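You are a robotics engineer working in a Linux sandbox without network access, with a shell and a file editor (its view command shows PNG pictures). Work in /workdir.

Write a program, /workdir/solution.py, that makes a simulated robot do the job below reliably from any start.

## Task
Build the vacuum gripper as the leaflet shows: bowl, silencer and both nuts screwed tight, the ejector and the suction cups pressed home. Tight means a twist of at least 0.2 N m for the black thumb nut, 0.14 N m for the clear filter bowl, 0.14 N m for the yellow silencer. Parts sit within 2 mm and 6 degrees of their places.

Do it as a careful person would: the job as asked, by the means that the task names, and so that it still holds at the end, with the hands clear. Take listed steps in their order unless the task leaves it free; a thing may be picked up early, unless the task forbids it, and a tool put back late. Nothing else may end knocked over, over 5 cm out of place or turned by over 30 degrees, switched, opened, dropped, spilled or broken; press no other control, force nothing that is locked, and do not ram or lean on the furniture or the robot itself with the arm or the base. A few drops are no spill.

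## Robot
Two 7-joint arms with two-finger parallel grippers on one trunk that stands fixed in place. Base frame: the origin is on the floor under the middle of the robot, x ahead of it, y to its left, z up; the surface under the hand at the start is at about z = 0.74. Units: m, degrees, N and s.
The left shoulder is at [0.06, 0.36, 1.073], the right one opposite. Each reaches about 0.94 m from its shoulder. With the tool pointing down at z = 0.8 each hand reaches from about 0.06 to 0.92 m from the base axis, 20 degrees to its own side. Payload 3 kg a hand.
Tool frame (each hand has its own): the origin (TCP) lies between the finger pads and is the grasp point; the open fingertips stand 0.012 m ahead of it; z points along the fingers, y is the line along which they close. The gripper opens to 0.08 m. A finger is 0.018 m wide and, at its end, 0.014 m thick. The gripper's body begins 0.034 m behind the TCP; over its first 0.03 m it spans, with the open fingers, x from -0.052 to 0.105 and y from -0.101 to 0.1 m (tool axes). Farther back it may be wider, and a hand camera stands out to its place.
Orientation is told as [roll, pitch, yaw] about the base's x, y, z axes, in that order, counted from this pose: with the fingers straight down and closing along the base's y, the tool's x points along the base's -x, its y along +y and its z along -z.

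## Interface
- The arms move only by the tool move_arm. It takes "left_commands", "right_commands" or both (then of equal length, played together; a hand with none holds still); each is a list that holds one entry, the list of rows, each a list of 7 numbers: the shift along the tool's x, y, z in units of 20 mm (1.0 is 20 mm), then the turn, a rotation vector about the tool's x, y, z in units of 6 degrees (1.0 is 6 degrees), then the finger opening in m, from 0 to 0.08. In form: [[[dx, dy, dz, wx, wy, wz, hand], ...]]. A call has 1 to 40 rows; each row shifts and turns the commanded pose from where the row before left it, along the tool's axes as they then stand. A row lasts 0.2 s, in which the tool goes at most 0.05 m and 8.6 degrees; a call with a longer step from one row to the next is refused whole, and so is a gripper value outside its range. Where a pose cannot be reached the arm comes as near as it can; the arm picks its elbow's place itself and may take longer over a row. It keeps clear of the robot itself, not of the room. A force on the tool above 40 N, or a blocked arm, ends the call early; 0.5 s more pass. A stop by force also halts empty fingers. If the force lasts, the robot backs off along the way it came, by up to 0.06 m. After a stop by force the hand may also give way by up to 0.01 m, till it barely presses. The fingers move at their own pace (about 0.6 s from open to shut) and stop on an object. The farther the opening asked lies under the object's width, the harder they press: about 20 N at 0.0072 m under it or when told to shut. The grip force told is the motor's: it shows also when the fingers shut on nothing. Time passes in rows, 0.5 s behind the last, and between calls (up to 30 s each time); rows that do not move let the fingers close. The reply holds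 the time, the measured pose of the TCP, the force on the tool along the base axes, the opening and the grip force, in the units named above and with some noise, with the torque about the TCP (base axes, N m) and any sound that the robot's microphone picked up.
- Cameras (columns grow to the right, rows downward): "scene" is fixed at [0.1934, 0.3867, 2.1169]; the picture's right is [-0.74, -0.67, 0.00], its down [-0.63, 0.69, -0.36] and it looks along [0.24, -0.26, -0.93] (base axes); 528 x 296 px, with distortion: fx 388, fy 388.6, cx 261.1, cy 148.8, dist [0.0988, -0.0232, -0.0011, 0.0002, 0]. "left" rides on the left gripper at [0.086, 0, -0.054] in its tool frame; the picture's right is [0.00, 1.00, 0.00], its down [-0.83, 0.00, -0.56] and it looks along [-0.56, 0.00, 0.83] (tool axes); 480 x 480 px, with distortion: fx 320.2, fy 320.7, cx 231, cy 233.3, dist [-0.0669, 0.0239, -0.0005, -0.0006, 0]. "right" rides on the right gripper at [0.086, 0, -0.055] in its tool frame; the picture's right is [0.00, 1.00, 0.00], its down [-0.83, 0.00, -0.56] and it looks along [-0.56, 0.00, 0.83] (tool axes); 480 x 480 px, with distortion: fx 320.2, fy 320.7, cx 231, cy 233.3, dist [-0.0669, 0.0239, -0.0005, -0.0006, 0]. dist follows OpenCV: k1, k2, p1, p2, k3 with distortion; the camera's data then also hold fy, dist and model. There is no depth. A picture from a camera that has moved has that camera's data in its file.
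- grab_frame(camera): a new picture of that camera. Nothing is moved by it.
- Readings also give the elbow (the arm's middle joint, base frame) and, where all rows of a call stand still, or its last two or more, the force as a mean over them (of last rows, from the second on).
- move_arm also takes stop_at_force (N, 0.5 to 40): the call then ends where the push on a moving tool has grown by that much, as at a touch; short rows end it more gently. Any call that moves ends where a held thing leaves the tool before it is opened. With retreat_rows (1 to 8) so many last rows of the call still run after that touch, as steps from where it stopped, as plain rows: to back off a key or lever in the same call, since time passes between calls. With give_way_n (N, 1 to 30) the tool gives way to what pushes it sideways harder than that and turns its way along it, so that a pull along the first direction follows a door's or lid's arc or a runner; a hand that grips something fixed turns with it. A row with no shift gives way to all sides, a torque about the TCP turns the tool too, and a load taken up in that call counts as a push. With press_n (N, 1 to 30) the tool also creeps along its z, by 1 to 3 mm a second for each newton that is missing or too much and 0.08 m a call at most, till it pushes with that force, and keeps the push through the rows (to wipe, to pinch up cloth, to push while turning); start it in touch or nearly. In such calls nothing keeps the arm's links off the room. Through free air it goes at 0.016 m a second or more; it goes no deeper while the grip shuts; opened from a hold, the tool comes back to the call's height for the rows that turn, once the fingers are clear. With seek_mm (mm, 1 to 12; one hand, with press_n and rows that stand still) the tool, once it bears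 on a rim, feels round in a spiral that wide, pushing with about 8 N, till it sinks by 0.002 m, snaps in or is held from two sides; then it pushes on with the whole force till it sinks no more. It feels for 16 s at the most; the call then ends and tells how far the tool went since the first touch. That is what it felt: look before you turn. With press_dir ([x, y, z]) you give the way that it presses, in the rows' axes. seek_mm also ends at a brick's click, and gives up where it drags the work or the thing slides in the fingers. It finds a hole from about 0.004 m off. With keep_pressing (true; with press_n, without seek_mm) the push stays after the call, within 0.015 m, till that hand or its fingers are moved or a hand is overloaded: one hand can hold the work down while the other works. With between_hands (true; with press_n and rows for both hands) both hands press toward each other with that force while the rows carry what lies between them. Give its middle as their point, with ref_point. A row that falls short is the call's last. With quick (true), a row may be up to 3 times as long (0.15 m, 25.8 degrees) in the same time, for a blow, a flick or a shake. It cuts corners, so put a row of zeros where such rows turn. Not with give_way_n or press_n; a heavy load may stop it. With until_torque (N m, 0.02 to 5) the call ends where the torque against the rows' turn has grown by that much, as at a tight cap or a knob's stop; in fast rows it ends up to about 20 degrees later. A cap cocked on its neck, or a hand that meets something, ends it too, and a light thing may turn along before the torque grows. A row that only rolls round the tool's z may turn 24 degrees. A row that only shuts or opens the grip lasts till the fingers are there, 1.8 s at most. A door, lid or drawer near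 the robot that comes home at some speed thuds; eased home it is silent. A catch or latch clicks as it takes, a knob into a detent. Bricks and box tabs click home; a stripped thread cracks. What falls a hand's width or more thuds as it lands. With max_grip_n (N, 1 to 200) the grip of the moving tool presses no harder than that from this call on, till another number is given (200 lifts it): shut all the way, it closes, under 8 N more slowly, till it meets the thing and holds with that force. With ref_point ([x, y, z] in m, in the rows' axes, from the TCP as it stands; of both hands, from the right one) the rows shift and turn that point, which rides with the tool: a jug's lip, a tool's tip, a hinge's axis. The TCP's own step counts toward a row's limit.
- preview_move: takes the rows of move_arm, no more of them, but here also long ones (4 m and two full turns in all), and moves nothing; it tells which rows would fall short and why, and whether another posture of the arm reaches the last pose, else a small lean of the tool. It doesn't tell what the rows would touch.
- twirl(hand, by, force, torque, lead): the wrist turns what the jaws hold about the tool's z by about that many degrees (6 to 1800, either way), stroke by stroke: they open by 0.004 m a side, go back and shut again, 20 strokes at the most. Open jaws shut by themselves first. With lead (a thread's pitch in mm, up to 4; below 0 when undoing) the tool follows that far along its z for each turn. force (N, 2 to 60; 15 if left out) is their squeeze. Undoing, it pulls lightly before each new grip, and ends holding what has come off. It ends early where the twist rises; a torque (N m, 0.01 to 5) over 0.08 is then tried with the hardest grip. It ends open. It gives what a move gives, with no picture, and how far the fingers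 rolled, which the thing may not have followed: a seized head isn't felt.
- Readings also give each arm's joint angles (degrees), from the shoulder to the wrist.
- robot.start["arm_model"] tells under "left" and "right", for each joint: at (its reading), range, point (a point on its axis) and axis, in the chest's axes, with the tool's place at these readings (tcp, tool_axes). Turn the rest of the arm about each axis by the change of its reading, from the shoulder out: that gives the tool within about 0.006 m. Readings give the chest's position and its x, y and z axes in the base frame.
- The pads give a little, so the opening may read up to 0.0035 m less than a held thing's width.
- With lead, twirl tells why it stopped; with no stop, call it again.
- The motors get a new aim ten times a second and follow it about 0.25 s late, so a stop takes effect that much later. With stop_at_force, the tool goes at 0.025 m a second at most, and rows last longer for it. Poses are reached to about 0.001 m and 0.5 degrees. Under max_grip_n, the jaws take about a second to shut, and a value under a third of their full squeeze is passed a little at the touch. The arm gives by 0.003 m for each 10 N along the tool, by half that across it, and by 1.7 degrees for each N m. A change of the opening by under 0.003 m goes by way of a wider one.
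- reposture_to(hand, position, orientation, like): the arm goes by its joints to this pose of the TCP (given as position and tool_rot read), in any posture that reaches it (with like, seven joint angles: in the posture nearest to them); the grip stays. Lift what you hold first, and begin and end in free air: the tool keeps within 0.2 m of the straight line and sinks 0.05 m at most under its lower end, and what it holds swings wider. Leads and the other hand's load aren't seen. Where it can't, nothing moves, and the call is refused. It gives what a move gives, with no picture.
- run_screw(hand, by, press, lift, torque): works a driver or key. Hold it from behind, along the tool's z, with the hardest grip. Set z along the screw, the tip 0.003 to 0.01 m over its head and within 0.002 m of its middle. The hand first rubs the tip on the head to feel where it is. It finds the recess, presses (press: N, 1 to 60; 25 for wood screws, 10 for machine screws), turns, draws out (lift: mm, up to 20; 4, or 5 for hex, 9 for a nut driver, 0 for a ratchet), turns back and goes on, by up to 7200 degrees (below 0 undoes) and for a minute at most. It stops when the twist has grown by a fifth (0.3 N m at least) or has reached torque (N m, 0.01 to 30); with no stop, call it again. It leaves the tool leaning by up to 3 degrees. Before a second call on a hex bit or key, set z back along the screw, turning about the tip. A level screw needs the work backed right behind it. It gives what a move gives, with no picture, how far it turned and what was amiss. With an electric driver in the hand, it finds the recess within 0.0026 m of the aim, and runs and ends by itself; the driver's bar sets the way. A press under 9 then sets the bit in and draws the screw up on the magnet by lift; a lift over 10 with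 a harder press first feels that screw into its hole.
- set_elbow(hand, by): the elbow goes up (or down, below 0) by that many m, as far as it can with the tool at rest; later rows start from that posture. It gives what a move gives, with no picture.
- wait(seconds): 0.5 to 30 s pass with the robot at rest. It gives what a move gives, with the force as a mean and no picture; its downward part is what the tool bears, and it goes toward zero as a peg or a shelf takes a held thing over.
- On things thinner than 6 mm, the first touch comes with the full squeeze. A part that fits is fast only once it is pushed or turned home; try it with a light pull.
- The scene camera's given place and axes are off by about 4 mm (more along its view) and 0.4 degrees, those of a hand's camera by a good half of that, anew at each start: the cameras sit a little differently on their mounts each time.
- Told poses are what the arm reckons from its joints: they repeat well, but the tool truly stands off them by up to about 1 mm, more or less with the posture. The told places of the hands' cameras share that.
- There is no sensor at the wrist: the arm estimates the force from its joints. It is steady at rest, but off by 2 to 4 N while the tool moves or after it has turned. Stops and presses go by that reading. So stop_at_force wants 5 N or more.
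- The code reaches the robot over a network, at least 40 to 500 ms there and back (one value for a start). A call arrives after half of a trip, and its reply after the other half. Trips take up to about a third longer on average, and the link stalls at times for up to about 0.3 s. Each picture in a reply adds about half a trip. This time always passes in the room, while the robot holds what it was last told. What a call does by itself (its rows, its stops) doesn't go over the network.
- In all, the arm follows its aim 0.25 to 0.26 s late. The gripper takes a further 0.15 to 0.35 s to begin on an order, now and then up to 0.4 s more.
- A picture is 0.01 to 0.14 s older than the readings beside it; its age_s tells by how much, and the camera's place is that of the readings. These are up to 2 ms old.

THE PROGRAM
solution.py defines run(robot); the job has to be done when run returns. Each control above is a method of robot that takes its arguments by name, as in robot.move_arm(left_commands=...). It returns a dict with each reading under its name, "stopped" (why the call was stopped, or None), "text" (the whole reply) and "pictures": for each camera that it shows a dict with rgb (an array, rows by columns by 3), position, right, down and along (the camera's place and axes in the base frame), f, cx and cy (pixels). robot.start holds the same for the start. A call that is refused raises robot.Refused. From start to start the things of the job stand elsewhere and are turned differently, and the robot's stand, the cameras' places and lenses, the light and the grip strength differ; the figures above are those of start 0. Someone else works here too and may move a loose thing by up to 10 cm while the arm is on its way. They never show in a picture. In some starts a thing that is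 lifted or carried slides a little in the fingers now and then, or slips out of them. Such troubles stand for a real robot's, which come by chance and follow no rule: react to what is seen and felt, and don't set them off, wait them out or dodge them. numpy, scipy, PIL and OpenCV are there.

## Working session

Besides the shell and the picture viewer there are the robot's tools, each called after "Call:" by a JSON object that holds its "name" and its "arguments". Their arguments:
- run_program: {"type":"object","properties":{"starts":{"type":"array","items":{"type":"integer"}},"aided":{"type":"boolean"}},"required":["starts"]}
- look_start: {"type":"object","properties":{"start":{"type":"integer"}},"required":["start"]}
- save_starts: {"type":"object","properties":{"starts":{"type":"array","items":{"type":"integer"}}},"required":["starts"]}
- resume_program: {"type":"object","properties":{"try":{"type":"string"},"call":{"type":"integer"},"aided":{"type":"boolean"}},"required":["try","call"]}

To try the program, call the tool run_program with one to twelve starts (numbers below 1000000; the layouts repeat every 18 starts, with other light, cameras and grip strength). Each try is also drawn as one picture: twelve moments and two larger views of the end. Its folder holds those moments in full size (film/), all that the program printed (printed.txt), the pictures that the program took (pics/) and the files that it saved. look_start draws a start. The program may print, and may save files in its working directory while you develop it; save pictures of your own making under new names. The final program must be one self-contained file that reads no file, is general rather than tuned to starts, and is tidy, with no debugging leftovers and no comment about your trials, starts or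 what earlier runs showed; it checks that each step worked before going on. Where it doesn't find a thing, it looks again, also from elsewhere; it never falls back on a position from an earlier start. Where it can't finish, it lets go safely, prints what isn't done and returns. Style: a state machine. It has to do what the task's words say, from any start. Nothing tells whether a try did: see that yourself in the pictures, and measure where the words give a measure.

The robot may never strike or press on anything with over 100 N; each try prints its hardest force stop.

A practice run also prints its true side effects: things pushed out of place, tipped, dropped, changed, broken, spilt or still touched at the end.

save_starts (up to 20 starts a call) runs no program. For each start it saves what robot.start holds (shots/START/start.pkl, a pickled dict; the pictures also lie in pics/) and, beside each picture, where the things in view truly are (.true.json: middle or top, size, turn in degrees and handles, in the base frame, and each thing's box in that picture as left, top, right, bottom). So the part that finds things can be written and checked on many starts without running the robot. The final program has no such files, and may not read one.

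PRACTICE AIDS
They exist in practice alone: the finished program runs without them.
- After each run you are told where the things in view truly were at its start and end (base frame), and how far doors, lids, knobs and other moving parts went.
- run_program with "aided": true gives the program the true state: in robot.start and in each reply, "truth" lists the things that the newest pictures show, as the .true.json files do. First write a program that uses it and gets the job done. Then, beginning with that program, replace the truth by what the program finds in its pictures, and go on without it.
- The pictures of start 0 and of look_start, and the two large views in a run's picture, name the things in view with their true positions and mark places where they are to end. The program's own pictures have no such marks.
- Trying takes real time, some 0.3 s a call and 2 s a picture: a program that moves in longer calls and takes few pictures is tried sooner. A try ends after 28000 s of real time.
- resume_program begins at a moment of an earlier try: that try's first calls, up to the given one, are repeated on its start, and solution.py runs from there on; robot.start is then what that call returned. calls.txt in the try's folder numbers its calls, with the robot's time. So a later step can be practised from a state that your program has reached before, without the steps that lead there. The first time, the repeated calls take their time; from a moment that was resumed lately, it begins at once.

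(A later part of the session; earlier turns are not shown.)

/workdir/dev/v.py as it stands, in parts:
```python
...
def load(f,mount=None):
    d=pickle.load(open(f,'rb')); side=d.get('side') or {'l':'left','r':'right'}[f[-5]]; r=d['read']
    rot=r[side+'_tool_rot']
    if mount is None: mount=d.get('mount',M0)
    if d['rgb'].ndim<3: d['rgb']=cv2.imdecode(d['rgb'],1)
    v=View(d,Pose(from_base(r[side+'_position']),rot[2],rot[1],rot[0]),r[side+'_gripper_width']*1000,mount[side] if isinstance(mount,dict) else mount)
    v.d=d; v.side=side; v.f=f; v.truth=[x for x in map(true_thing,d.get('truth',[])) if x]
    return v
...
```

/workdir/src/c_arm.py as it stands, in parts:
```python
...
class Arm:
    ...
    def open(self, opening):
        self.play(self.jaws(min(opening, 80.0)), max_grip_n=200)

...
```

```bash
cd /workdir; cat > dev/fk.py <<'E'
import re,numpy as np,pickle,sys
from scipy.spatial.transform import Rotation as R
AM=pickle.load(open('/workdir/shots/0/start.pkl','rb'))['arm_model']
def fk(side,q):
    m=AM[side]; P=np.array(m['point']+[m['tcp']]); A=np.array(m['axis'])
    for i in range(7):
        r=R.from_rotvec(A[i]*np.radians(q[i]-m['at'][i])); P[i+1:]=P[i]+r.apply(P[i+1:]-P[i]); A[i+1:]=r.apply(A[i+1:]) if i<6 else A[i+1:]
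    return P*1000+(0,0,333)
def swivel(side,q):
    P=fk(side,q); u=P[5]-P[1]; u/=np.linalg.norm(u); up=np.array([0,0,1.])-u*u[2]; up/=np.linalg.norm(up); e=P[3]-P[1]
    return np.degrees(np.arctan2(e@np.cross(up,u),e@up))*(1 if side=='left' else -1),P
if __name__=='__main__':
    for l in open('/workdir/runs/%s/calls.log'%sys.argv[1]):
        w=l.split()
        if w[4]!=sys.argv[2] or not int(sys.argv[3])<=int(w[0])<=int(sys.argv[4]) or (int(w[5][1:])<8 and w[3]=='move') or 'stop_at' in l: continue
        q=np.array(re.search(r' j\[(.*?)\]',l)[1].split(),float); s,P=swivel({'l':'left','r':'right'}[w[4]],q)
        print(w[0],w[2][:4],w[3][:3],P[7].round().astype(int),re.search(r'rot\[.*?, .*?, (.*?)\]',l)[1],'sw %.0f'%s,'ey %.0f'%P[3][1])
E
python dev/fk.py 020_start56 r 0 345 | paste - - | cut -c1-130;  python dev/fk.py 020_start56 r 600 660 | paste - - ; python dev/fk.py 020_start55 l 0 135 | paste - -
```

```text
1 surv mov [ 342 -363  278] 0.0 sw 3 ey -371	2 surv set [ 342 -360  278] 0.0 sw 2 ey -369
19 surv mov [444 -57 281] 0.0 sw -1 ey -315	21 surv mov [ 585 -163  289] 0.2 sw 1 ey -323
23 surv mov [702 -50 296] 0.1 sw 6 ey -270	25 surv mov [ 704 -309  299] 0.1 sw 2 ey -351
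27 surv mov [ 580 -342  286] 0.0 sw 0 ey -357	29 plac mov [ 342 -360  278] 0.0 sw -1 ey -355
30 plac set [ 342 -360  278] 0.0 sw -1 ey -355	50 cali mov [430 103 151] 27.7 sw 11 ey -243
52 cali mov [429 108 153] 97.5 sw 16 ey -259	54 cali mov [432 105 154] 167.7 sw 25 ey -285
56 fetc mov [ 346 -362  285] 0.1 sw -35 ey -201	57 fetc set [ 340 -362  279] 0.1 sw -9 ey -318
82 fetc mov [ 433 -160   88] 49.1 sw 3 ey -318	88 surv mov [ 340 -362  278] 0.0 sw -10 ey -314
89 surv set [ 340 -362  278] 0.0 sw -10 ey -314	104 surv mov [ 389 -244  276] -0.2 sw -10 ey -326
106 surv mov [390   7 279] -0.2 sw -1 ey -302	108 surv mov [533 -94 289] -0.2 sw 4 ey -322
110 surv mov [668  -6 300] -0.2 sw 17 ey -286	112 surv mov [ 656 -236  298] -0.2 sw 8 ey -362
114 surv mov [ 536 -279  286] 0.0 sw -2 ey -340	116 fetc mov [ 373 -132   90] 51.6 sw 4 ey -317
125 aim mov [424  86 129] 90.2 sw 19 ey -273	137 chec mov [429  80 116] 90.2 sw 19 ey -271
143 fetc mov [ 343 -357  284] -0.1 sw -20 ey -269	144 fetc set [ 338 -359  278] -0.1 sw -15 ey -293
177 fetc mov [705 -24  99] 48.8 sw 21 ey -287	185 aim mov [427 132 137] 105.3 sw 23 ey -256
195 chec mov [424 136 124] 105.3 sw 23 ey -250	201 fetc mov [ 344 -360  286] 0.2 sw -22 ey -259
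202 fetc set [ 343 -362  282] 0.1 sw -6 ey -332	312 fetc mov [ 630 -194   97] 38.8 sw 6 ey -328
319 aim mov [488  29 113] 105.2 sw 12 ey -272	335 chec mov [491  31 122] 105.2 sw 12 ey -273
345 surv mov [ 347 -361  284] 0.1 sw -13 ey -300	
613 surv mov [ 390 -244  276] -0.1 sw -13 ey -312	615 surv mov [390   7 278] -0.1 sw -2 ey -301
617 surv mov [537 -94 285] -0.2 sw 5 ey -326	619 surv mov [668 -11 288] -0.4 sw 20 ey -293
621 surv mov [ 657 -242  294] -0.2 sw 10 ey -369	623 surv mov [ 537 -287  285] -0.1 sw -2 ey -340
625 fetc mov [ 802 -162   87] 37.9 sw 23 ey -333	632 aim mov [494 186 113] -150.0 sw 45 ey -246
657 surv mov [ 387 -167  231] 73.5 sw 28 ey -499	
3 surv mov [438 412 279] 0.2 sw 1 ey 364	5 surv mov [442 172 279] 0.2 sw -3 ey 339
7 surv mov [585  80 294] 0.2 sw 4 ey 305	9 surv mov [709 211 294] -0.2 sw 4 ey 329
11 surv mov [705 477 292] -0.2 sw 0 ey 397	13 surv mov [579 323 286] 0.1 sw 0 ey 355
15 surv mov [345 435 280] -0.2 sw 4 ey 334	16 surv set [345 435 280] -0.2 sw 4 ey 334
31 plac mov [644 139  90] 3.4 sw 6 ey 303	38 plac mov [345  32  30] -94.6 sw 11 ey 273
41 cali mov [341  25 152] -24.6 sw -0 ey 297	43 cali mov [347  30 152] -94.4 sw -0 ey 298
45 cali mov [347  30 152] -164.4 sw -0 ey 298	47 cali mov [343 436 283] 0.2 sw -28 ey 194
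48 cali set [345 440 284] 0.2 sw -6 ey 287	57 fetc mov [794  90 101] -35.6 sw 17 ey 284
65 aim mov [347  51 139] -93.9 sw 0 ey 300	72 inse mov [352  51  86] -94.1 sw 9 ey 306
82 fetc mov [423  -8  88] -72.2 sw 16 ey 298	91 aim mov [348  51 127] -94.0 sw 5 ey 311
101 reco mov [423 -18  56] -72.2 sw 18 ey 288	104 reco mov [409 -21 143] -72.2 sw 14 ey 308
107 surv mov [390 479 280] 0.0 sw -12 ey 283	109 surv mov [390 225 279] 0.0 sw -24 ey 260
111 surv mov [534 138 283] 0.1 sw 6 ey 348	113 surv mov [659 258 290] -0.1 sw 18 ey 406
115 surv mov [654 542 290] 0.0 sw 17 ey 473	117 surv mov [533 378 285] 0.1 sw -6 ey 333
119 surv mov [345 440 282] 0.1 sw -26 ey 199	120 surv set [343 441 280] 0.1 sw -15 ey 246
135 fetc mov [407  -9  87] -37.9 sw 18 ey 306	
```

```bash
cd /workdir; ls; wc -l src/* dev/*.py dev/*.sh; cat dev/build.sh; cat src/a_geom.py
```

```text
__pycache__
dev
pics
runs
shots
solution.py
src
start0
view
    94 src/a_geom.py
   151 src/b1_things.py
   291 src/b2_vision.py
   175 src/c_arm.py
   153 src/d_bench.py
   371 src/e_job.py
    45 dev/base.py
    37 dev/base2.py
    86 dev/bundle.py
    23 dev/cam.py
    20 dev/ev.py
   160 dev/exp1.py
    20 dev/exp2.py
    17 dev/fk.py
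    30 dev/layouts.py
    12 dev/mont.py
    12 dev/moved.py
    90 dev/old_a_geom.py
   162 dev/old_c_arm.py
    12 dev/t1.py
    22 dev/t2.py
    35 dev/t3.py
    12 dev/t4.py
     9 dev/t5.py
    17 dev/t6.py
    18 dev/t7.py
    29 dev/t8.py
    25 dev/t9.py
    27 dev/v.py
    82 dev/wrap.py
     4 dev/build.sh
     2 dev/cl.sh
     1 dev/sv.sh
  2244 total
# usage: build.sh "extra python"   (no argument: the final program)
cd /workdir; cat src/a_geom.py src/b1_things.py src/b2_vision.py src/c_arm.py src/d_bench.py src/e_job.py > solution.py
if [ -n "$1" ]; then cat dev/wrap.py >> solution.py; echo "$1" >> solution.py; fi
python -m py_compile solution.py; wc -l solution.py
"""Builds the vacuum gripper of the leaflet with two arms.

Lengths are in mm and angles in degrees. Places are in the base frame, but with z = 0 on the table.
"""
from collections import Counter
from contextlib import suppress
from dataclasses import dataclass, replace
from functools import cache, cached_property, partial
from itertools import product

import cv2
import numpy as np
from scipy.spatial import ConvexHull
from scipy.spatial.transform import Rotation

TABLE_HEIGHT = 740.0
UP = np.array([0.0, 0.0, 1.0])


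# ---------------------------------------------------------------- geometry

def vec(*values):
    return np.array(values, float)


def from_base(position):
    return 1000 * np.asarray(position, float) - TABLE_HEIGHT * UP


def heading(yaw):
    return vec(np.cos(np.radians(yaw)), np.sin(np.radians(yaw)), 0)


def bearing(direction):
    return np.degrees(np.arctan2(direction[1], direction[0]))


def wrap(angle, middle=0.0, period=360.0):
    return (angle - middle + period / 2) % period - period / 2 + middle


def apart(a, b):
    """Distance seen from above."""
    return np.linalg.norm(np.subtract(a[..., :2], b[..., :2]), axis=-1)


def box_distance(points, low, high):
    return np.linalg.norm(np.maximum(0, np.maximum(np.subtract(low, points), points - high)), axis=-1)


@dataclass(frozen=True, eq=False)
class Pose:
    """A frame whose z is up until it is rolled about x, tilted about y and turned about the vertical.

    A hand's frame sits at the TCP: x away from the camera, y along the jaws, z toward the wrist.
    A thing's frame sits in the middle of its foot, with x along its length.
    """
    at: np.ndarray
    yaw: float = 0.0
    tilt: float = 0.0
    roll: float = 0.0

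    @cached_property
    def axes(self):
        return Rotation.from_euler("xyz", (self.roll, self.tilt, self.yaw), degrees=True).as_matrix()

    def place(self, local):
        return self.at + np.asarray(local, float) @ self.axes.T

    def local(self, points):
        return (points - self.at) @ self.axes

    def shifted(self, by):
        return replace(self, at=self.at + by)

    def at_height(self, z):
        return replace(self, at=vec(*self.at[:2], z))

    def turned(self, by):
        return replace(self, yaw=self.yaw + by)

    def toward(self, other, share):
        return Pose(self.at + share * (other.at - self.at), self.yaw + share * (other.yaw - self.yaw),
                    self.tilt + share * (other.tilt - self.tilt))

    def carrying(self, hold):
        """Pose of a thing that sits at `hold` in this hand."""
        return Pose(self.place(hold.at), self.yaw, self.tilt + hold.tilt)

    def hand_for(self, hold):
        """Pose of the hand that has this thing at `hold`."""
        hand = Pose(self.at, self.yaw, self.tilt - hold.tilt)
        return hand.shifted(-hand.axes @ hold.at)
```

```bash
cd /workdir; cat src/b1_things.py
```

```text
# ---------------------------------------------------------------- things

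class Solid:
    """A convex piece of a thing or a flat mark on it. Without a colour, its outline is not looked for."""

    def __init__(self, colour, corners):
        self.colour, self.corners = colour, np.array(corners, float)
        self.flat = np.ptp(self.corners, axis=0).min() == 0
        if not self.flat:
            self.planes = np.unique(ConvexHull(self.corners).equations.round(6), axis=0)

    def hides(self, eye, points):
        """Whether the lines of sight to these points pass through the piece."""
        outside = self.planes[:, :3] @ eye + self.planes[:, 3] + 0.15
        slope = (points - eye) @ self.planes[:, :3].T + 1e-9
        crossing = -outside / slope
        return np.where(slope < 0, crossing, 0).max(axis=1) < np.where(slope > 0, crossing, 1).min(axis=1)

    @cached_property
    def surface(self):
        """Points all over it, a few mm apart."""
        points = [self.corners]
        for triangle in () if self.flat else self.corners[ConvexHull(self.corners).simplices]:
            count = int(np.ptp(triangle, axis=0).max() / 7) + 1
            i, j = np.triu_indices(count + 1)
            points.append(np.c_[i, j - i, count - j] @ triangle / count)
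        points = np.vstack(points)
        return points[np.unique(points // 4, axis=0, return_index=True)[1]]


def drum(colour, *profile, x=0.0, y=0.0, sides=24):
    """A round piece, from pairs of radius and height."""
    rim = np.array([heading(360 * i / sides) for i in range(sides)])
    return Solid(colour, np.vstack([radius * rim + (x, y, z) for radius, z in profile]))


def brick(colour, xs, ys, zs):
    return Solid(colour, list(product(xs, ys, zs)))


class Kind:
    """The shape of a thing, standing the way up that the leaflet shows."""

    def __init__(self, name, solids, width=0.0, grip=0.0, period=0):
        self.name, self.solids, self.colour = name, solids, solids[0].colour
        self.width = width      # between the jaws
        self.grip = grip        # height at which the pads' middle takes it
        self.period = period    # turn after which it looks the same; 0 if it is round
        self.corners = np.vstack([solid.corners for solid in solids])
        self.height = self.corners[:, 2].max()
        self.top = solids[0].corners[:, 2].max()
        self.span = np.ptp(self.corners, axis=0).max()

    def stances(self, length, toppled):
        """Yaws and tilts in which it may be found, given the direction in which it looks longest."""
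        return [(length + turn, 0) for turn in range(0, max(1, self.period), 180)]

    def resting(self, middle, yaw=0.0, tilt=0.0):
        """Its pose on the table, with its middle over a given place."""
        axes = Pose(middle, yaw, tilt).axes
        foot = middle - axes[:, 2] * self.height / 2
        return Pose(foot, yaw, tilt).at_height(-(self.corners @ axes[2]).min())


PORT, STUD, FITTING = 24.0, 76.0, 60.0      # from the middle of the body or bar
BLOCK = 30.0                                # height of the body's top face
BOTH = (-1, 1)

BODY = Kind("body", [
    brick("pale", (-60, 60), (-48, 48), (5.8,)),
    brick("pale", (-92, 92), (-20, 20), (30,)),
    drum("red", (17.4, 30), x=PORT),
    drum("pale", (13.6, 30), x=PORT),
    *(drum("black", (3.1, 5.8), x=48 * s, y=38 * t) for s in BOTH for t in BOTH),
    brick(None, (-60, 60), (-48, 48), (0, 5.8)),
    brick(None, (-92, 92), (-20, 20), (6, 30)),
    *(brick(None, (s * x, s * (x + 6)), (-20.5, 20.5), (29, 35)) for s in BOTH for x in (60, 86.5)),
    *(drum(None, (10, 30), (10, 38), x=s * PORT) for s in BOTH),
    *(drum(None, (3, 30), (3, 53), x=s * STUD, sides=6) for s in BOTH)], width=40, grip=18, period=360)
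FILTER = Kind("filter element", [drum("pale", (5.2, 0), (5.9, 1), (5.9, 47), (5.2, 48))], width=12, grip=40)
BOWL = Kind("filter bowl", [drum("pale", (13.5, 0), (12.9, 34), (11.3, 36))], width=26, grip=28)
EJECTOR = Kind("ejector", [drum("red", (5, 0), (5.8, 1), (5.8, 47), (5, 48))], width=12, grip=40)
SILENCER = Kind("silencer", [drum("yellow", (13.4, 0), (12.9, 44), (11.2, 46))], width=26, grip=36)
BAR = Kind("cross bar", [
    brick("red", (-70, 70), (-10, 10), (0, 9.7)),
    *(drum(None, (8, 10), (8, 17), x=s * FITTING, sides=12) for s in BOTH),
    *(drum(None, (4, 17), (4, 27), x=s * FITTING, sides=12) for s in BOTH)], width=20, grip=11, period=180)
NUT = Kind("thumb nut", [
    drum("black", (12.3, 7.5), (12.3, 16)),
    drum("black", (6, 0), (6, 7.5))], width=24.5, grip=11)
CUP = Kind("suction cup", [
    drum("blue", (8, 17), (15.1, 23), (15.1, 23.7)),
    drum("blue", (8, 10), (13.3, 13.4), (8, 17)),
    drum("blue", (7.9, 0), (7.9, 10))], width=28, grip=13)
STAND = Kind("stand", [brick("black", (-48, 48), (-25, 25), (0, 18))], period=180)
WALL = Kind("wall", [brick(None, (200, 1000), (-1, 0), (0, 400))])
LEAFLET = Kind("leaflet", [Solid("pale", [(x, 210 * s, z) for x, z in ((0, 0), (135, 265), (195, 0)) for s in BOTH])])


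@dataclass(eq=False)
class Thing:
    kind: Kind
    pose: Pose

    @property
    def middle(self):
        return self.pose.place(UP * self.kind.height / 2)

    @property
    def surface(self):
        return self.pose.place(np.vstack([solid.surface for solid in self.kind.solids]))

    def hides(self, eye, points):
        eye, points = self.pose.local(eye), self.pose.local(points)
        return np.any([solid.hides(eye, points) for solid in self.kind.solids if not solid.flat], axis=0)



@dataclass(frozen=True)
class Step:
    """A step of the leaflet: a part, its place on the body and the heights of its foot on the way in."""
    kind: Kind
    x: float
    y: float
    entry: float        # it first meets the work
    rest: float         # it has slid on as far as it goes without force
    seat: float         # it is home
    pitch: float = 0.0  # of its thread, if it has one
    swing: float = 0.0  # how far either way the fingers can turn it between its neighbours

    def on(self, work):
        """The part as it sits on the work when it is home."""
        return Thing(self.kind, Pose(work.place((self.x, self.y, self.seat)), work.yaw + 90))


STEPS = (Step(FILTER, -PORT, 0, 38, 12, 12),
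         Step(BOWL, -PORT, 0, 60, 35, 30, pitch=1.6, swing=47),
         Step(EJECTOR, PORT, 0, 38, 17, 12),
         Step(SILENCER, PORT, 0, 60, 35, 30, pitch=1.6, swing=47),
         *(Step(BAR, s * STUD, 0, 53, 30, 30) for s in BOTH),
         *(Step(NUT, s * STUD, 0, 53, 46, 40, pitch=1.0, swing=59) for s in BOTH),
         *(Step(CUP, s * STUD, t * FITTING, 57, 55, 47) for s in BOTH for t in BOTH))


def assembly(steps):
    """The body with the parts of these steps on it. Pale parts hardly stand out against it."""
    parts = [step.on(Pose(vec(0, 0, 0))) for step in steps]
    added = [Solid(None if solid.colour == "pale" else solid.colour, part.pose.place(solid.corners))
             for part in parts for solid in part.kind.solids]
    return Kind(BODY.name, BODY.solids + added, BODY.width, BODY.grip, BODY.period)
```

```bash
cd /workdir; cat src/b2_vision.py
```

```text
# ---------------------------------------------------------------- vision

def blur(image, sigma):
    return cv2.GaussianBlur(image, (0, 0), sigma)


def sample(image, pixels):
    pixels = np.float32(pixels)
    grid = pixels if pixels.ndim == 3 else pixels[None]
    values = cv2.remap(np.float32(image), grid, None, cv2.INTER_CUBIC)
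    return values if pixels.ndim == 3 else values[0]


def colour_masks(rgb):
    """Sorts pixels by how they differ from the table around them, whatever the light and the cast."""
    level = np.log(blur(np.float32(rgb), 0.9) + 10)
    red, green, blue = cv2.split(level)
    tone = cv2.merge([red - green, blue - (red + green) / 2, level.max(axis=2)])
    coarse = cv2.resize(tone, None, fx=1 / 6, fy=1 / 6, interpolation=cv2.INTER_AREA)
    dull = (abs(coarse[..., 0]) < 0.3) & (coarse[..., 1] > -0.5) & (coarse[..., 2] > np.median(coarse[..., 2]) - 0.6)
    table = np.median(coarse[dull & (coarse[..., 1] <= np.percentile(coarse[dull, 1], 40))], axis=0)
    for _ in range(3):
        bare = np.float32(dull & (np.linalg.norm((coarse - table)[..., :2], axis=2) < 0.045))
        table = (blur(coarse * bare[..., None], 5) + 0.01 * table) / (blur(bare, 5)[..., None] + 0.01)
    warm, cool, light = cv2.split(tone - cv2.resize(table, rgb.shape[1::-1]))
    masks = {"red": warm > 0.35, "blue": (cool > 0.45) & (warm < -0.35) & (light > -0.9),
             "yellow": (cool < -0.6) & (warm < 0.3)}
    masks["black"] = (light < -0.7) & ~np.any(list(masks.values()), axis=0)
    masks["pale"] = (cool > 0.06) & (cool < 0.4) & (abs(warm + 0.08) < 0.14) & ~masks["black"]
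    masks["table"] = (abs(cool + 0.04) < 0.1) & (abs(warm) < 0.1) & ~masks["black"]
    return masks


def fingers(width):
    half = width / 2
    stations = ((-12, 0, 15), (5, 0, 15), (9, 8, 20), (25, 10, 28), (34, 0, 28))
    pieces = [Solid("pale", [(x, s * (half + y), z) for z, *ys in pair for y in ys for x in (-10.5, 10.5)])
              for s in BOTH for pair in zip(stations, stations[1:])]
    return Kind("fingers", [*pieces, brick("pale", (-24, 19), (-102, 102), (33, 50))])


def pads(width):
    """The outer edges of both finger pads, as the camera sees them."""
    corners = ((-8.75, 9.4, -9.7), (-8.75, 9.0, 5.0), (8.75, 7.75, 5.0))
    return Kind("pads", [Solid("black", [(x, s * (width / 2 + y), z) for x, y, z in corners for s in BOTH])])


class View:
    """A picture of a hand camera."""

    def __init__(self, picture, hand, width, mount):
        self.hand, self.width = hand, width
        self.told_axes = np.array([picture["right"], picture["down"], picture["along"]], float).T
        self.focal = vec(picture["f"], picture.get("fy", picture["f"]))
        self.centre = vec(picture["cx"], picture["cy"])
        self.distortion = np.array(picture.get("dist", np.zeros(5)), float)
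        self.eye, self.axes = self.camera(mount)
        rgb = np.asarray(picture["rgb"], np.uint8)
        self.size = vec(*rgb.shape[1::-1])
        self.masks = colour_masks(rgb)
        self.shades = blur(np.float32(cv2.cvtColor(rgb, cv2.COLOR_RGB2YCrCb)), 1.0) * np.float32((1, 2, 2))
        self.fingers = Thing(fingers(width), hand)

    def camera(self, mount):
        """Place and axes of the camera; `mount` is its place on the hand and its turn off the told axes."""
        return (self.hand.place(mount[:3]),
                self.told_axes @ Rotation.from_rotvec(mount[3:6], degrees=True).as_matrix())

    def project(self, points, mount=None):
        eye, axes = (self.eye, self.axes) if mount is None else self.camera(mount)
        x, y, depth = np.moveaxis((points - eye) @ axes, -1, 0)
        x, y = x / np.maximum(depth, 5), y / np.maximum(depth, 5)
        k1, k2, p1, p2, k3 = self.distortion
        r = np.minimum(x * x + y * y, 2)
        gain = 1 + r * (k1 + r * (k2 + r * k3)) + 2 * (p1 * y + p2 * x)
        return np.stack([x * gain + p2 * r, y * gain + p1 * r], axis=-1) * self.focal + self.centre

    def onto(self, pixels, z):
        """Where the lines of sight through these pixels reach a height."""
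        flat = ((pixels - self.centre) / self.focal).reshape(-1, 1, 2)
        flat = cv2.undistortPoints(flat, np.eye(3), self.distortion)[:, 0]
        rays = np.c_[flat, np.ones(len(flat))] @ self.axes.T
        return self.eye + rays * (z - self.eye[2]) / np.minimum(rays[:, 2:], -0.01)

    def shows(self, points, blockers=()):
        seen = np.all(abs(self.project(points) - self.size / 2) < self.size / 2 - 5, axis=1)
        for thing in blockers:
            if seen.any():
                seen[seen] = ~thing.hides(self.eye, points[seen])
        return seen


class Outline:
    """The visible outline of a thing in a view, and the edges that the picture has across it."""

    def __init__(self, view, thing, reach, blockers=()):
        self.view = view
        points, tangents, colours = self.trace(view, thing)
        hand = () if thing.kind.name == "pads" else (view.fingers,)
        seen = view.shows(thing.pose.place(points), (thing, *hand, *blockers))
        self.share_seen = seen.mean()
        self.points, self.colours = points[seen], colours[seen]
        self.pixels = view.project(thing.pose.place(self.points))
        along = view.project(thing.pose.place(self.points + 0.01 * tangents[seen])) - self.pixels
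        self.normals = along[:, ::-1] * (1, -1) / (np.linalg.norm(along, axis=1, keepdims=True) + 1e-9)
        self.offsets = np.arange(-reach, reach + 0.1, 0.5)
        self.edges = self.inside = self.outside = np.zeros((0, len(self.offsets)), bool)
        if seen.any():
            self.read_edges(reach)

    @staticmethod
    def trace(view, thing):
        points, tangents, colours = [], [], []
        for solid in (solid for solid in thing.kind.solids if solid.colour):
            pixels = np.float32(view.project(thing.pose.place(solid.corners)))
            loop = cv2.convexHull(pixels, returnPoints=False)[:, 0]
            loop = np.append(loop, loop[0])
            run = np.append(0, np.cumsum(np.linalg.norm(np.diff(pixels[loop], axis=0), axis=1).clip(1e-3, 600)))
            steps = np.interp(np.arange(0, run[-1], 2 + run[-1] / 200), run, np.arange(len(loop)))
            first, sides = solid.corners[loop][steps.astype(int)], np.diff(solid.corners[loop], axis=0)
            tangents.append(sides[steps.astype(int)])
            points.append(first + (steps % 1)[:, None] * tangents[-1])
            colours += [solid.colour] * len(steps)
        return np.vstack(points), np.vstack(tangents), np.array(colours)

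    def read_edges(self, reach):
        offsets = np.arange(-reach - 3, reach + 3.1, 0.5)
        across = self.pixels[:, None] + offsets[:, None] * self.normals[:, None]
        shades = sample(self.view.shades, across)
        slope = np.linalg.norm(shades[:, 6:-4] - shades[:, 4:-6], axis=2)
        slope, is_peak = slope[:, 1:-1], (slope[:, 1:-1] > slope[:, :-2]) & (slope[:, 1:-1] >= slope[:, 2:])
        own = np.zeros(across.shape[:2], bool)
        for colour in set(self.colours):
            own[self.colours == colour] = sample(self.view.masks[colour], across[self.colours == colour]) > 0.5
        self.inside, self.outside = own[:, 1:-11], own[:, 12:]
        in_picture = np.all(abs(across[:, 6:-6] - self.view.size / 2) < self.view.size / 2 - 4, axis=2)
        strength = slope ** 2 / (slope ** 2 + 16) * (1 + slope / 40)
        self.edges = is_peak * in_picture * strength * np.where(self.inside, 1, 0.15) * np.where(self.outside, 0.3, 1)

    def across(self, pixels):
        """How far these pixels lie outside the traced ones."""
        return np.sum((pixels - self.pixels) * self.normals, axis=1)

    @property
    def support(self):
        """For each point: does a patch of the thing's colour end here?"""
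        return (self.edges * (self.inside & ~self.outside))[:, abs(self.offsets) <= 1.5].max(axis=1) > 0.1


def pull_onto_edges(outlines, moved, spread):
    """The change that lays the outlines on the edges; `moved(change)` tells how far it moves each point."""
    edges, offsets = np.vstack([outline.edges for outline in outlines]), outlines[0].offsets
    slopes = [100 * moved(0.01 * change) for change in np.diag(spread)]
    slopes = np.array([*slopes, np.full(len(edges), 0.1)]).T
    change = np.zeros(slopes.shape[1])
    for width in np.geomspace(offsets[-1] / 1.5, 0.8, 12):
        pull = edges * np.exp(-0.5 * ((offsets - (slopes @ change)[:, None]) / width) ** 2)
        mass = pull.sum(axis=1) + 1e-9
        weighted = slopes.T * mass / (mass + 0.5)
        change = np.linalg.solve(weighted @ slopes + 4 * np.eye(len(change)), weighted @ (pull @ offsets / mass))
    return change[:-1] * spread


def nudged(pose, change):
    return Pose(pose.at + change[:3], pose.yaw + change[3], pose.tilt + change[4])


def fit(thing, views, spread, blockers=(), reach=12):
    """The thing, moved onto its outline in the views. `spread` is the leeway in x, y, z, yaw and tilt."""
    for reach in (reach, 4):
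        outlines, pose = [Outline(view, thing, reach, blockers) for view in views], thing.pose

        def moved(change):
            return np.concatenate([o.across(o.view.project(nudged(pose, change).place(o.points))) for o in outlines])

        thing = Thing(thing.kind, nudged(pose, pull_onto_edges(outlines, moved, spread)))
    return thing


def likeness(thing, view, blockers=()):
    """The share of its outline that the picture bears out, less if little of it is in sight."""
    outline = Outline(view, thing, 2, blockers)
    return outline.support.sum() / (len(outline.points) + 8)


def calibrate(views, mount, landmark=None):
    """The camera's mount, from the hand's own pads and from a thing that all views show."""
    def shown(view):
        return [Thing(pads(view.width), view.hand)] + [landmark] * (landmark is not None)

    for reach in (8 if landmark else 24, 4):
        traced = [(thing, Outline(view, thing, reach)) for view in views for thing in shown(view)]

        def moved(change):
            poses = [nudged(thing.pose, change[6:] * (thing is landmark)) for thing, _ in traced]
            return np.concatenate([o.across(o.view.project(pose.place(o.points), mount + change[:6]))
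                                   for pose, (_, o) in zip(poses, traced)])

        turn = 0.3 if landmark else 0
        change = pull_onto_edges([o for _, o in traced], moved, (8, 8, 8, turn, turn, turn, 3, 3, 1, 2, 0))
        mount = mount + change[:6]
        landmark = landmark and Thing(landmark.kind, nudged(landmark.pose, change[6:]))
        for view in views:
            view.eye, view.axes = view.camera(mount)
    return mount


def patch(pixels):
    """Area and middle of the convex patch around these pixels."""
    moments = cv2.moments(cv2.convexHull(np.float32(pixels)))
    return moments["m00"], vec(moments["m10"], moments["m01"]) / (moments["m00"] + 1e-9)


def guesses(view, kind, contour, toppled):
    """The poses on the table in which a thing would cover about this patch."""
    area, middle = patch(contour)
    ground = view.onto(contour, 15)
    length = bearing(np.linalg.svd(ground - ground.mean(axis=0), full_matrices=False)[2][0])
    for yaw, tilt in kind.stances(length, toppled):
        pose = kind.resting(view.onto(middle, kind.height / 2)[0], yaw, tilt)
        own_area, own_middle = patch(view.project(pose.place(kind.corners)))
        if 0.55 * own_area < area < 1.9 * own_area:
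            seen, own = view.onto(np.array([middle, own_middle]), Thing(kind, pose).middle[2])
            yield Thing(kind, pose.shifted(seen - own))


def sightings(view, kind, toppled=False):
    """Things of this kind on the table in one picture, each with its likeness."""
    mask = cv2.morphologyEx(np.uint8(view.masks[kind.colour]), cv2.MORPH_OPEN, np.ones((3, 3)))
    for contour in cv2.findContours(mask, cv2.RETR_EXTERNAL, cv2.CHAIN_APPROX_NONE)[0]:
        around = cv2.drawContours(np.zeros_like(mask), [contour], 0, 1, 12) > mask
        if len(contour) < 20 or view.masks["table"][around].mean() < 0.25:
            continue
        fits = [fit(guess, [view], (8, 8, 1, 15 if kind.period or guess.pose.tilt % 180 else 0, 0), reach=8)
                for guess in guesses(view, kind, contour[:, 0], toppled)]
        if fits:
            yield max(((likeness(thing, view), thing) for thing in fits), key=lambda pair: pair[0])


def find(views, kind, known=(), toppled=False):
    """Things of this kind that the pictures show beside the known things, the surest first."""
    seen = [(score, thing) for view in views for score, thing in sightings(view, kind, toppled)
            if score > 0.45 and view.shows(thing.middle[None], known)[0]]
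    votes = {}
    for score, thing in sorted(seen, key=lambda pair: -pair[0]):
        same = next((other for other in votes if apart(other.middle, thing.middle) < kind.span / 2), thing)
        votes[same] = votes.get(same, 0) + score ** 3
    return sorted(votes, key=votes.get, reverse=True)


class Table:
    """Where the pictures show bare table, and where the leaflet and the wall stand."""
    CELL = 5.0
    CORNER = vec(100, -800, 0)

    def __init__(self, views):
        cells = self.CORNER + self.CELL * np.moveaxis(np.mgrid[:240, :340, :1], 0, -1).reshape(-1, 3)
        seen, bare = np.zeros((2, len(cells)))
        for view in views:
            shown = view.shows(cells, [view.fingers])
            column, row = view.project(cells[shown]).round().astype(int).T
            seen[shown] += 1
            bare[shown] += view.masks["table"][row, column]
        seen, bare = seen.reshape(240, 340), bare.reshape(240, 340)
        bare = cv2.morphologyEx(np.uint8(bare > 0.2 * seen), cv2.MORPH_OPEN, np.ones((3, 3)))
        _, labels, sizes, _ = cv2.connectedComponentsWithStats(bare)
        bare = np.uint8(labels == 1 + sizes[1:, cv2.CC_STAT_AREA].argmax())
        self.leaflet = self.find_leaflet(np.float32(np.where(bare, 1, -np.sign(seen))))
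        right_edge = self.CORNER[1] + self.CELL * np.flatnonzero(bare.sum(axis=0) > 10)[0]
        self.wall = Thing(WALL, Pose(vec(0, right_edge, 0)))
        top = cv2.morphologyEx(bare, cv2.MORPH_CLOSE, np.ones((35, 35)), borderValue=0)
        self.margins = self.CELL * cv2.distanceTransform(top, cv2.DIST_L2, 5)

    def find_leaflet(self, bareness):
        around = self.CELL * np.moveaxis(np.mgrid[-55:56, -55:56, :1], 0, -1)[:, :, 0]
        best = []
        for yaw in range(-30, 31):
            x, y, _ = np.moveaxis(Pose(vec(0, 0, 0), yaw).local(around), -1, 0)
            outside = np.maximum(-x, abs(y) - 210)
            match = cv2.filter2D(bareness, -1, (outside / self.CELL).clip(-1, 1) * (abs(outside) < 35) * (x < 90))
            cell = np.unravel_index(match.argmax(), match.shape)
            best.append((match.max(), yaw, self.CORNER + self.CELL * vec(*cell, 0)))
        _, yaw, at = max(best)
        return Thing(LEAFLET, Pose(at, yaw))

    def margin(self, points):
        """How far these places are from the table's edge or the leaflet."""
        cells = ((np.atleast_2d(points) - self.CORNER) / self.CELL)[:, 1::-1]
        return sample(self.margins, cells)
```

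```bash
cd /workdir; cat src/c_arm.py src/d_bench.py
```

```text
# ---------------------------------------------------------------- arms

TOOL_AXES = np.diag([-1.0, 1.0, -1.0])      # the robot's tool axes in a hand's frame
TIP = 12.0                                  # the fingertips stand this far under the TCP
PAD = 4.0                                   # the middle of the pads does
WRIST = 207.0                               # the wrist joint stands this far over it
HAND_BOXES = (((-19, -102, 33), (19, 102, 147)),    # palm
              ((27, -17, 43), (52, 17, 82)),        # box on its back
              ((-106, -17, 46), (-28, 17, 98)),     # camera
              ((-44, -44, 92), (44, 44, 295)))      # wrist
ARM_SPAN = 700.0                            # shoulder to wrist, with the elbow still a little bent
SQUEEZE = 30                                # N


class Setback(Exception):
    """Something did not go as planned."""


class Stopped(Setback):
    """A move ended early, at a force or because a thing left the fingers."""


def room_for_hand(hand, opening, points):
    """How near these points come to a hand."""
    half, boxes = opening / 2, list(HAND_BOXES)
    for inner, outer, low, high in ((0, 15, -TIP, 6), (4, 21, 6, 16), (10, 27, 16, 33)):
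        boxes.append(((-10, half + inner, low), (10, half + outer, high)))
        boxes.append(((-10, -half - outer, low), (10, -half - inner, high)))
    points = hand.local(points[apart(points, hand.at) < 320])
    to_table = min(hand.place(list(product(*zip(*box))))[:, 2].min() for box in HAND_BOXES)
    return min(box_distance(points, *box).min(initial=to_table) for box in boxes)


class Arm:
    """One arm: keeps its commanded pose and turns paths into rows."""

    def __init__(self, robot, side):
        self.robot, self.side = robot, side
        self.sign = 1 if side == "left" else -1
        self.reply = start = robot.start
        shoulder = np.array(start["arm_model"][side]["point"][1]) @ np.array(start["chest axes"])
        self.shoulder = from_base(start["chest position"] + shoulder)
        self.rest = Pose(vec(340, self.shoulder[1] + 40 * (1 + self.sign), 280))
        self.mount = vec(*self.pose.local(from_base(start["pictures"][side]["position"])), 0, 0, 0)
        self.opening = min(80.0, self.width)
        self.aim = self.pose

    def reading(self, name):
        return np.array(self.reply[f"{self.side}_{name}"], float)

    @property
    def at(self):
        return from_base(self.reading("position"))

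    @property
    def pose(self):
        roll, tilt, yaw = self.reading("tool_rot")
        return self.unwound(Pose(self.at, yaw, tilt, roll))

    @property
    def width(self):
        return 1000 * float(self.reading("gripper_width"))

    @property
    def push(self):
        return self.reading("ft_force")[2]

    def heard(self, *sounds):
        return any(sound in str(self.reply.get("heard", "")) for sound in sounds)

    def look(self):
        picture = self.robot.grab_frame(camera=self.side)["pictures"][self.side]
        return View(picture, self.pose, self.width, self.mount)

    def outward(self, at):
        """Yaw of the line from the shoulder to a place."""
        return bearing(at - self.shoulder)

    def wrist_turn(self, pose):
        """How far the last joint stands from the middle of its range."""
        return wrap(pose.yaw - self.outward(pose.at) + 45 * self.sign)

    def unwound(self, pose):
        """The same pose, its yaw counted the way round that the wrist can go."""
        return replace(pose, yaw=wrap(pose.yaw, self.outward(pose.at) - 45 * self.sign))

    def stretch(self, pose):
        """Distance from the shoulder to the wrist joint."""
        x, y, z = pose.local(self.shoulder)
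        return np.hypot(np.hypot(x, y) - 88, z - WRIST)

    def reaches(self, pose, spare=0.0):
        return 250 + spare <= self.stretch(pose) <= ARM_SPAN - spare and abs(self.wrist_turn(pose)) <= 145

    def row(self, pose):
        """The row that takes the commanded pose to `pose`, in the robot's steps of 0.1 mm and 0.1 degrees."""
        pose = Pose(pose.at.round(1), *np.round((pose.yaw, pose.tilt, pose.roll), 1))
        before, after = self.aim.axes @ TOOL_AXES, pose.axes @ TOOL_AXES
        shift = (pose.at - self.aim.at) @ before / 20
        spin = Rotation.from_matrix(before.T @ after).as_rotvec(degrees=True) / 6
        self.aim = pose
        return [round(float(value), 6) for value in (*shift, *spin, self.opening / 1000)]

    def line(self, goal, step=36.0, swing=8.0):
        """Rows along a straight line, none longer than `step` mm and `swing` degrees."""
        start = self.aim
        turn = np.hypot(goal.yaw - start.yaw, goal.tilt - start.tilt)
        count = int(np.ceil(max(np.linalg.norm(goal.at - start.at) / step, turn / swing)))
        return [self.row(start.toward(goal, (i + 1) / count)) for i in range(count)]

    def still(self, count=1):
        return [self.row(self.aim) for _ in range(count)]

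    def jaws(self, opening):
        self.opening = opening
        return self.still()

    def play(self, rows, **options):
        for first in range(0, len(rows), 40):
            commands = {f"{self.side}_commands": [rows[first:first + 40]]}
            try:
                self.reply = self.robot.move_arm(**commands, **options)
            except self.robot.Refused as refusal:
                self.aim = self.pose
                raise Setback(refusal) from refusal
            short = [str(why) for name, why in self.reply.items() if "out of reach" in name]
            if self.reply["stopped"] or short:
                self.aim = self.pose
                raise Stopped(self.reply["stopped"] or short[0])

    def play_until(self, rows, **options):
        """Plays rows that are to end early at a force or a torque; tells whether they did."""
        try:
            self.play(rows, **options)
        except Stopped as stop:
            if "asked" not in str(stop) and "torque" not in str(stop):
                raise
            return True
        return False

    def move(self, *goals, step=36.0, settle=0):
        rows = [row for goal in goals for row in self.line(self.unwound(goal), step)]
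        self.play(rows + self.still(settle))

    def centre(self, goal, step=12.0):
        """Goes to a pose in free air and trims away what the joints' friction leaves over."""
        self.move(goal, step=step, settle=1)
        for _ in range(4):
            miss = goal.at - self.at
            if np.linalg.norm(miss * (1, 1, 0.4)) < 0.4:
                break
            self.move(self.aim.shifted(0.8 * miss), settle=1)
        self.aim = replace(self.aim, at=self.at)

    def lower(self, z, step=1.5):
        """Goes straight down to a height or to a touch; tells whether it touched."""
        goal = self.aim.at_height(z)
        touched = self.play_until(self.line(goal, step), stop_at_force=8)
        if touched:
            self.aim = goal.at_height(self.at[2])
        return touched

    def open(self, opening):
        self.play(self.jaws(min(opening, 80.0)), max_grip_n=200)

    def shut(self, squeeze=SQUEEZE):
        self.play(self.jaws(0), max_grip_n=squeeze)

    def raise_elbow(self):
        """Undoes the elbow's drift toward either side."""
        with suppress(self.robot.Refused):
            self.reply = self.robot.set_elbow(hand=self.side, by=0.3)
            self.aim = self.pose


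# ---------------------------------------------------------------- planning

TRAVEL = 140.0      # height of the TCP at which a hand and its load clear everything on the table


def cheapest(options, penalty):
    """The option with the least cost and penalty together, from pairs of cost and option."""
    least, choice = np.inf, None
    for cost, option in sorted(options, key=lambda pair: pair[0]):
        if cost >= least:
            break
        cost += penalty(option)
        if cost < least:
            least, choice = cost, option
    if choice is None:
        raise Setback("there is no room or no reach for the next move")
    return choice


def crowding(room, enough=12.0):
    return np.inf if room < 2 else 2 * max(0.0, enough - room) ** 2


def hand_at(point, yaw, tilt=0.0):
    """The hand's pose with the middle of its pads on a point."""
    hand = Pose(point, yaw, tilt)
    return hand.shifted(PAD * hand.axes[:, 2])


class Bench:
    """What is known to stand on the table, and the moves that there is room for."""

    def __init__(self, arms):
        self.arms = arms
        self.table = None
        self.work = None        # the body, with what has been put on it
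        self.loose = []         # everything else
        self.chance = np.random.default_rng(0)

    @property
    def things(self):
        return [self.work, *self.loose]

    def obstacles(self, *but):
        things = (*self.things, self.table.leaflet, self.table.wall)
        return np.vstack([thing.surface for thing in things if thing not in but])

    def take_stock(self, views, mounted):
        """Finds the work and the parts that are not yet on it."""
        self.table = self.table or Table(views)
        kind = assembly(mounted)
        found = find(views, kind)[:1]
        if self.work:
            found.append(fit(Thing(kind, self.work.pose), views, (4, 4, 0, 3, 0)))
        if not found:
            raise Setback("the body is not in sight")
        self.work = max(found, key=lambda work: sum(likeness(work, view) for view in views))
        self.loose = []
        for kind, count in Counter([STAND, *(step.kind for step in STEPS if step not in mounted)]).items():
            self.loose += find(views, kind, [*self.things, self.table.leaflet])[:count]

    def spot(self, thing, view, blockers=()):
        """Corrects a thing's pose from a close view; tells how far off it was."""
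        before = Thing(thing.kind, thing.kind.resting(thing.middle, thing.pose.yaw, thing.pose.tilt))
        blockers = [*blockers, *(other for other in self.things if other is not thing)]
        fits = [fit(before, [view], (4, 4, 0.7, 4 if thing.kind.period else 0, 0), blockers, reach=16)]
        fits += [seen for _, seen in sightings(view, thing.kind) if 3 < apart(seen.middle, fits[0].middle) < 25]
        best = max(fits, key=lambda seen: likeness(seen, view, blockers))
        if likeness(best, view, blockers) < 0.33:
            raise Setback(f"the {thing.kind.name} is not where it was")
        thing.pose = best.pose
        return apart(best.middle, before.middle)

    def site(self, step, view, blockers=()):
        """Where a step's part belongs, from a close view. A bar has some play, and its fittings with it."""
        self.spot(self.work, view, blockers)
        site = step.on(self.work.pose).pose
        if step.y:
            bar = Thing(BAR, Pose(self.work.pose.place((step.x, 0, BLOCK)), site.yaw))
            bar = fit(bar, [view], (0.5, 0.5, 0, 1.5, 0), [self.work, *blockers], reach=6)
            site = Pose(bar.pose.place((step.y, 0, 0)), site.yaw)
        return site.at_height(0)

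    def work_place(self):
        """A place for the body where both arms can work on it, each from its own side."""
        body, points = self.work.pose, self.obstacles(self.work)
        last = np.vstack([points[:1], *(thing.surface for thing in self.loose if thing.kind in (NUT, CUP))])
        options = []
        for x, y, yaw in product(range(330, 700, 10), range(-100, 161, 10), range(75, 106, 5)):
            cost = 0.5 * max(0, abs(x - 520) - 70) + 1.0 * max(0, abs(y) - 70) + 2 * abs(yaw - 90)
            options.append((cost + 0.1 * apart(vec(x, y), body.at), Pose(vec(x, y, 0), yaw)))

        @cache
        def near(x, y):
            return [cloud[apart(cloud, vec(x, y)) < 230] for cloud in (points, last)]

        def penalty(place):
            anything, after_bars = (abs(place.local(cloud)) for cloud in near(*place.at[:2]))
            room = min(box_distance(anything, (0, 0, 0), (92, 48, 400)).min(initial=99),
                       box_distance(after_bars, (0, 0, 0), (95, 75, 400)).min(initial=99))
            sites = (step.on(place).pose.at for step in STEPS if step.y)
            if (room < 10 or self.table.margin(place.place(BODY.solids[0].corners)).min() < 15
                    or not all(arm.reaches(Pose(at, -45 * arm.sign), 10) for at in sites for arm in self.arms)):
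                return np.inf
            under_cameras = box_distance(anything, (150, 0, 32), (220, 25, 400)).min(initial=99) < 4
            return 0.08 * crowding(room, enough=32) + 20 * under_cameras

        return cheapest(options, penalty)

    def grasp(self, things, whim=0.0):
        """The best arm, thing and pose of the hand for taking one of these things; `whim` varies the choice."""
        options = []
        for arm, thing in product(self.arms, things):
            kind, pose = thing.kind, thing.pose.at_height(0)
            for turn, tilt, along in product(range(0, 360, 180 if kind.period else 15),
                                             range(0, -16 if kind.period else -31, -5),
                                             (35, -35) if kind is BAR else (0,)):
                point = pose.turned(turn).place((along, 0, kind.grip - 0.08 * tilt))
                hand = arm.unwound(hand_at(point, pose.yaw + turn, tilt))
                if arm.reaches(hand):
                    cost = -3 * tilt + 0.1 * abs(arm.wrist_turn(hand) - 25 * arm.sign) + 0.03 * arm.stretch(hand)
                    options.append((cost + 10 * (along < 0) + whim * self.chance.random(), (arm, thing, hand)))
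        points = {thing: self.obstacles(thing) for thing in things}

        def penalty(option):
            _, thing, hand = option
            return crowding(room_for_hand(hand, thing.kind.width + 16, points[thing]))

        return cheapest(options, penalty)

    def yaw_at(self, arm, site, hold, opening, turns):
        """The best of these turns from the site's yaw, for a hand that has the site at `hold`."""
        points, options = self.obstacles(), []
        points = points[(apart(points, site.at) > 16) & (points[:, 2] > BLOCK + BAR.top + 2)]
        for turn in turns:
            hand = site.turned(turn).hand_for(hold)
            if arm.reaches(hand):
                facing = heading(hand.yaw) @ (self.work.pose.at - site.at)
                options.append((0.15 * abs(arm.wrist_turn(hand)) - 0.2 * facing, hand))
        return cheapest(options, lambda hand: crowding(2 + max(0, room_for_hand(hand, opening, points)))).yaw

    def way(self, start, goal, height=TRAVEL):
        """Poses that lead over the things on the table and stay in front of the leaflet."""
        def drawn_back(pose):
            leaflet = self.table.leaflet.pose
            return pose.shifted(-heading(leaflet.yaw) * max(0.0, leaflet.local(pose.at)[0] + 70))

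        up, over = (pose.at_height(max(height, pose.at[2])) for pose in (start, goal))
        if self.table is None:
            return [up, over, goal]
        return [up, drawn_back(up), drawn_back(over), over, goal]
```

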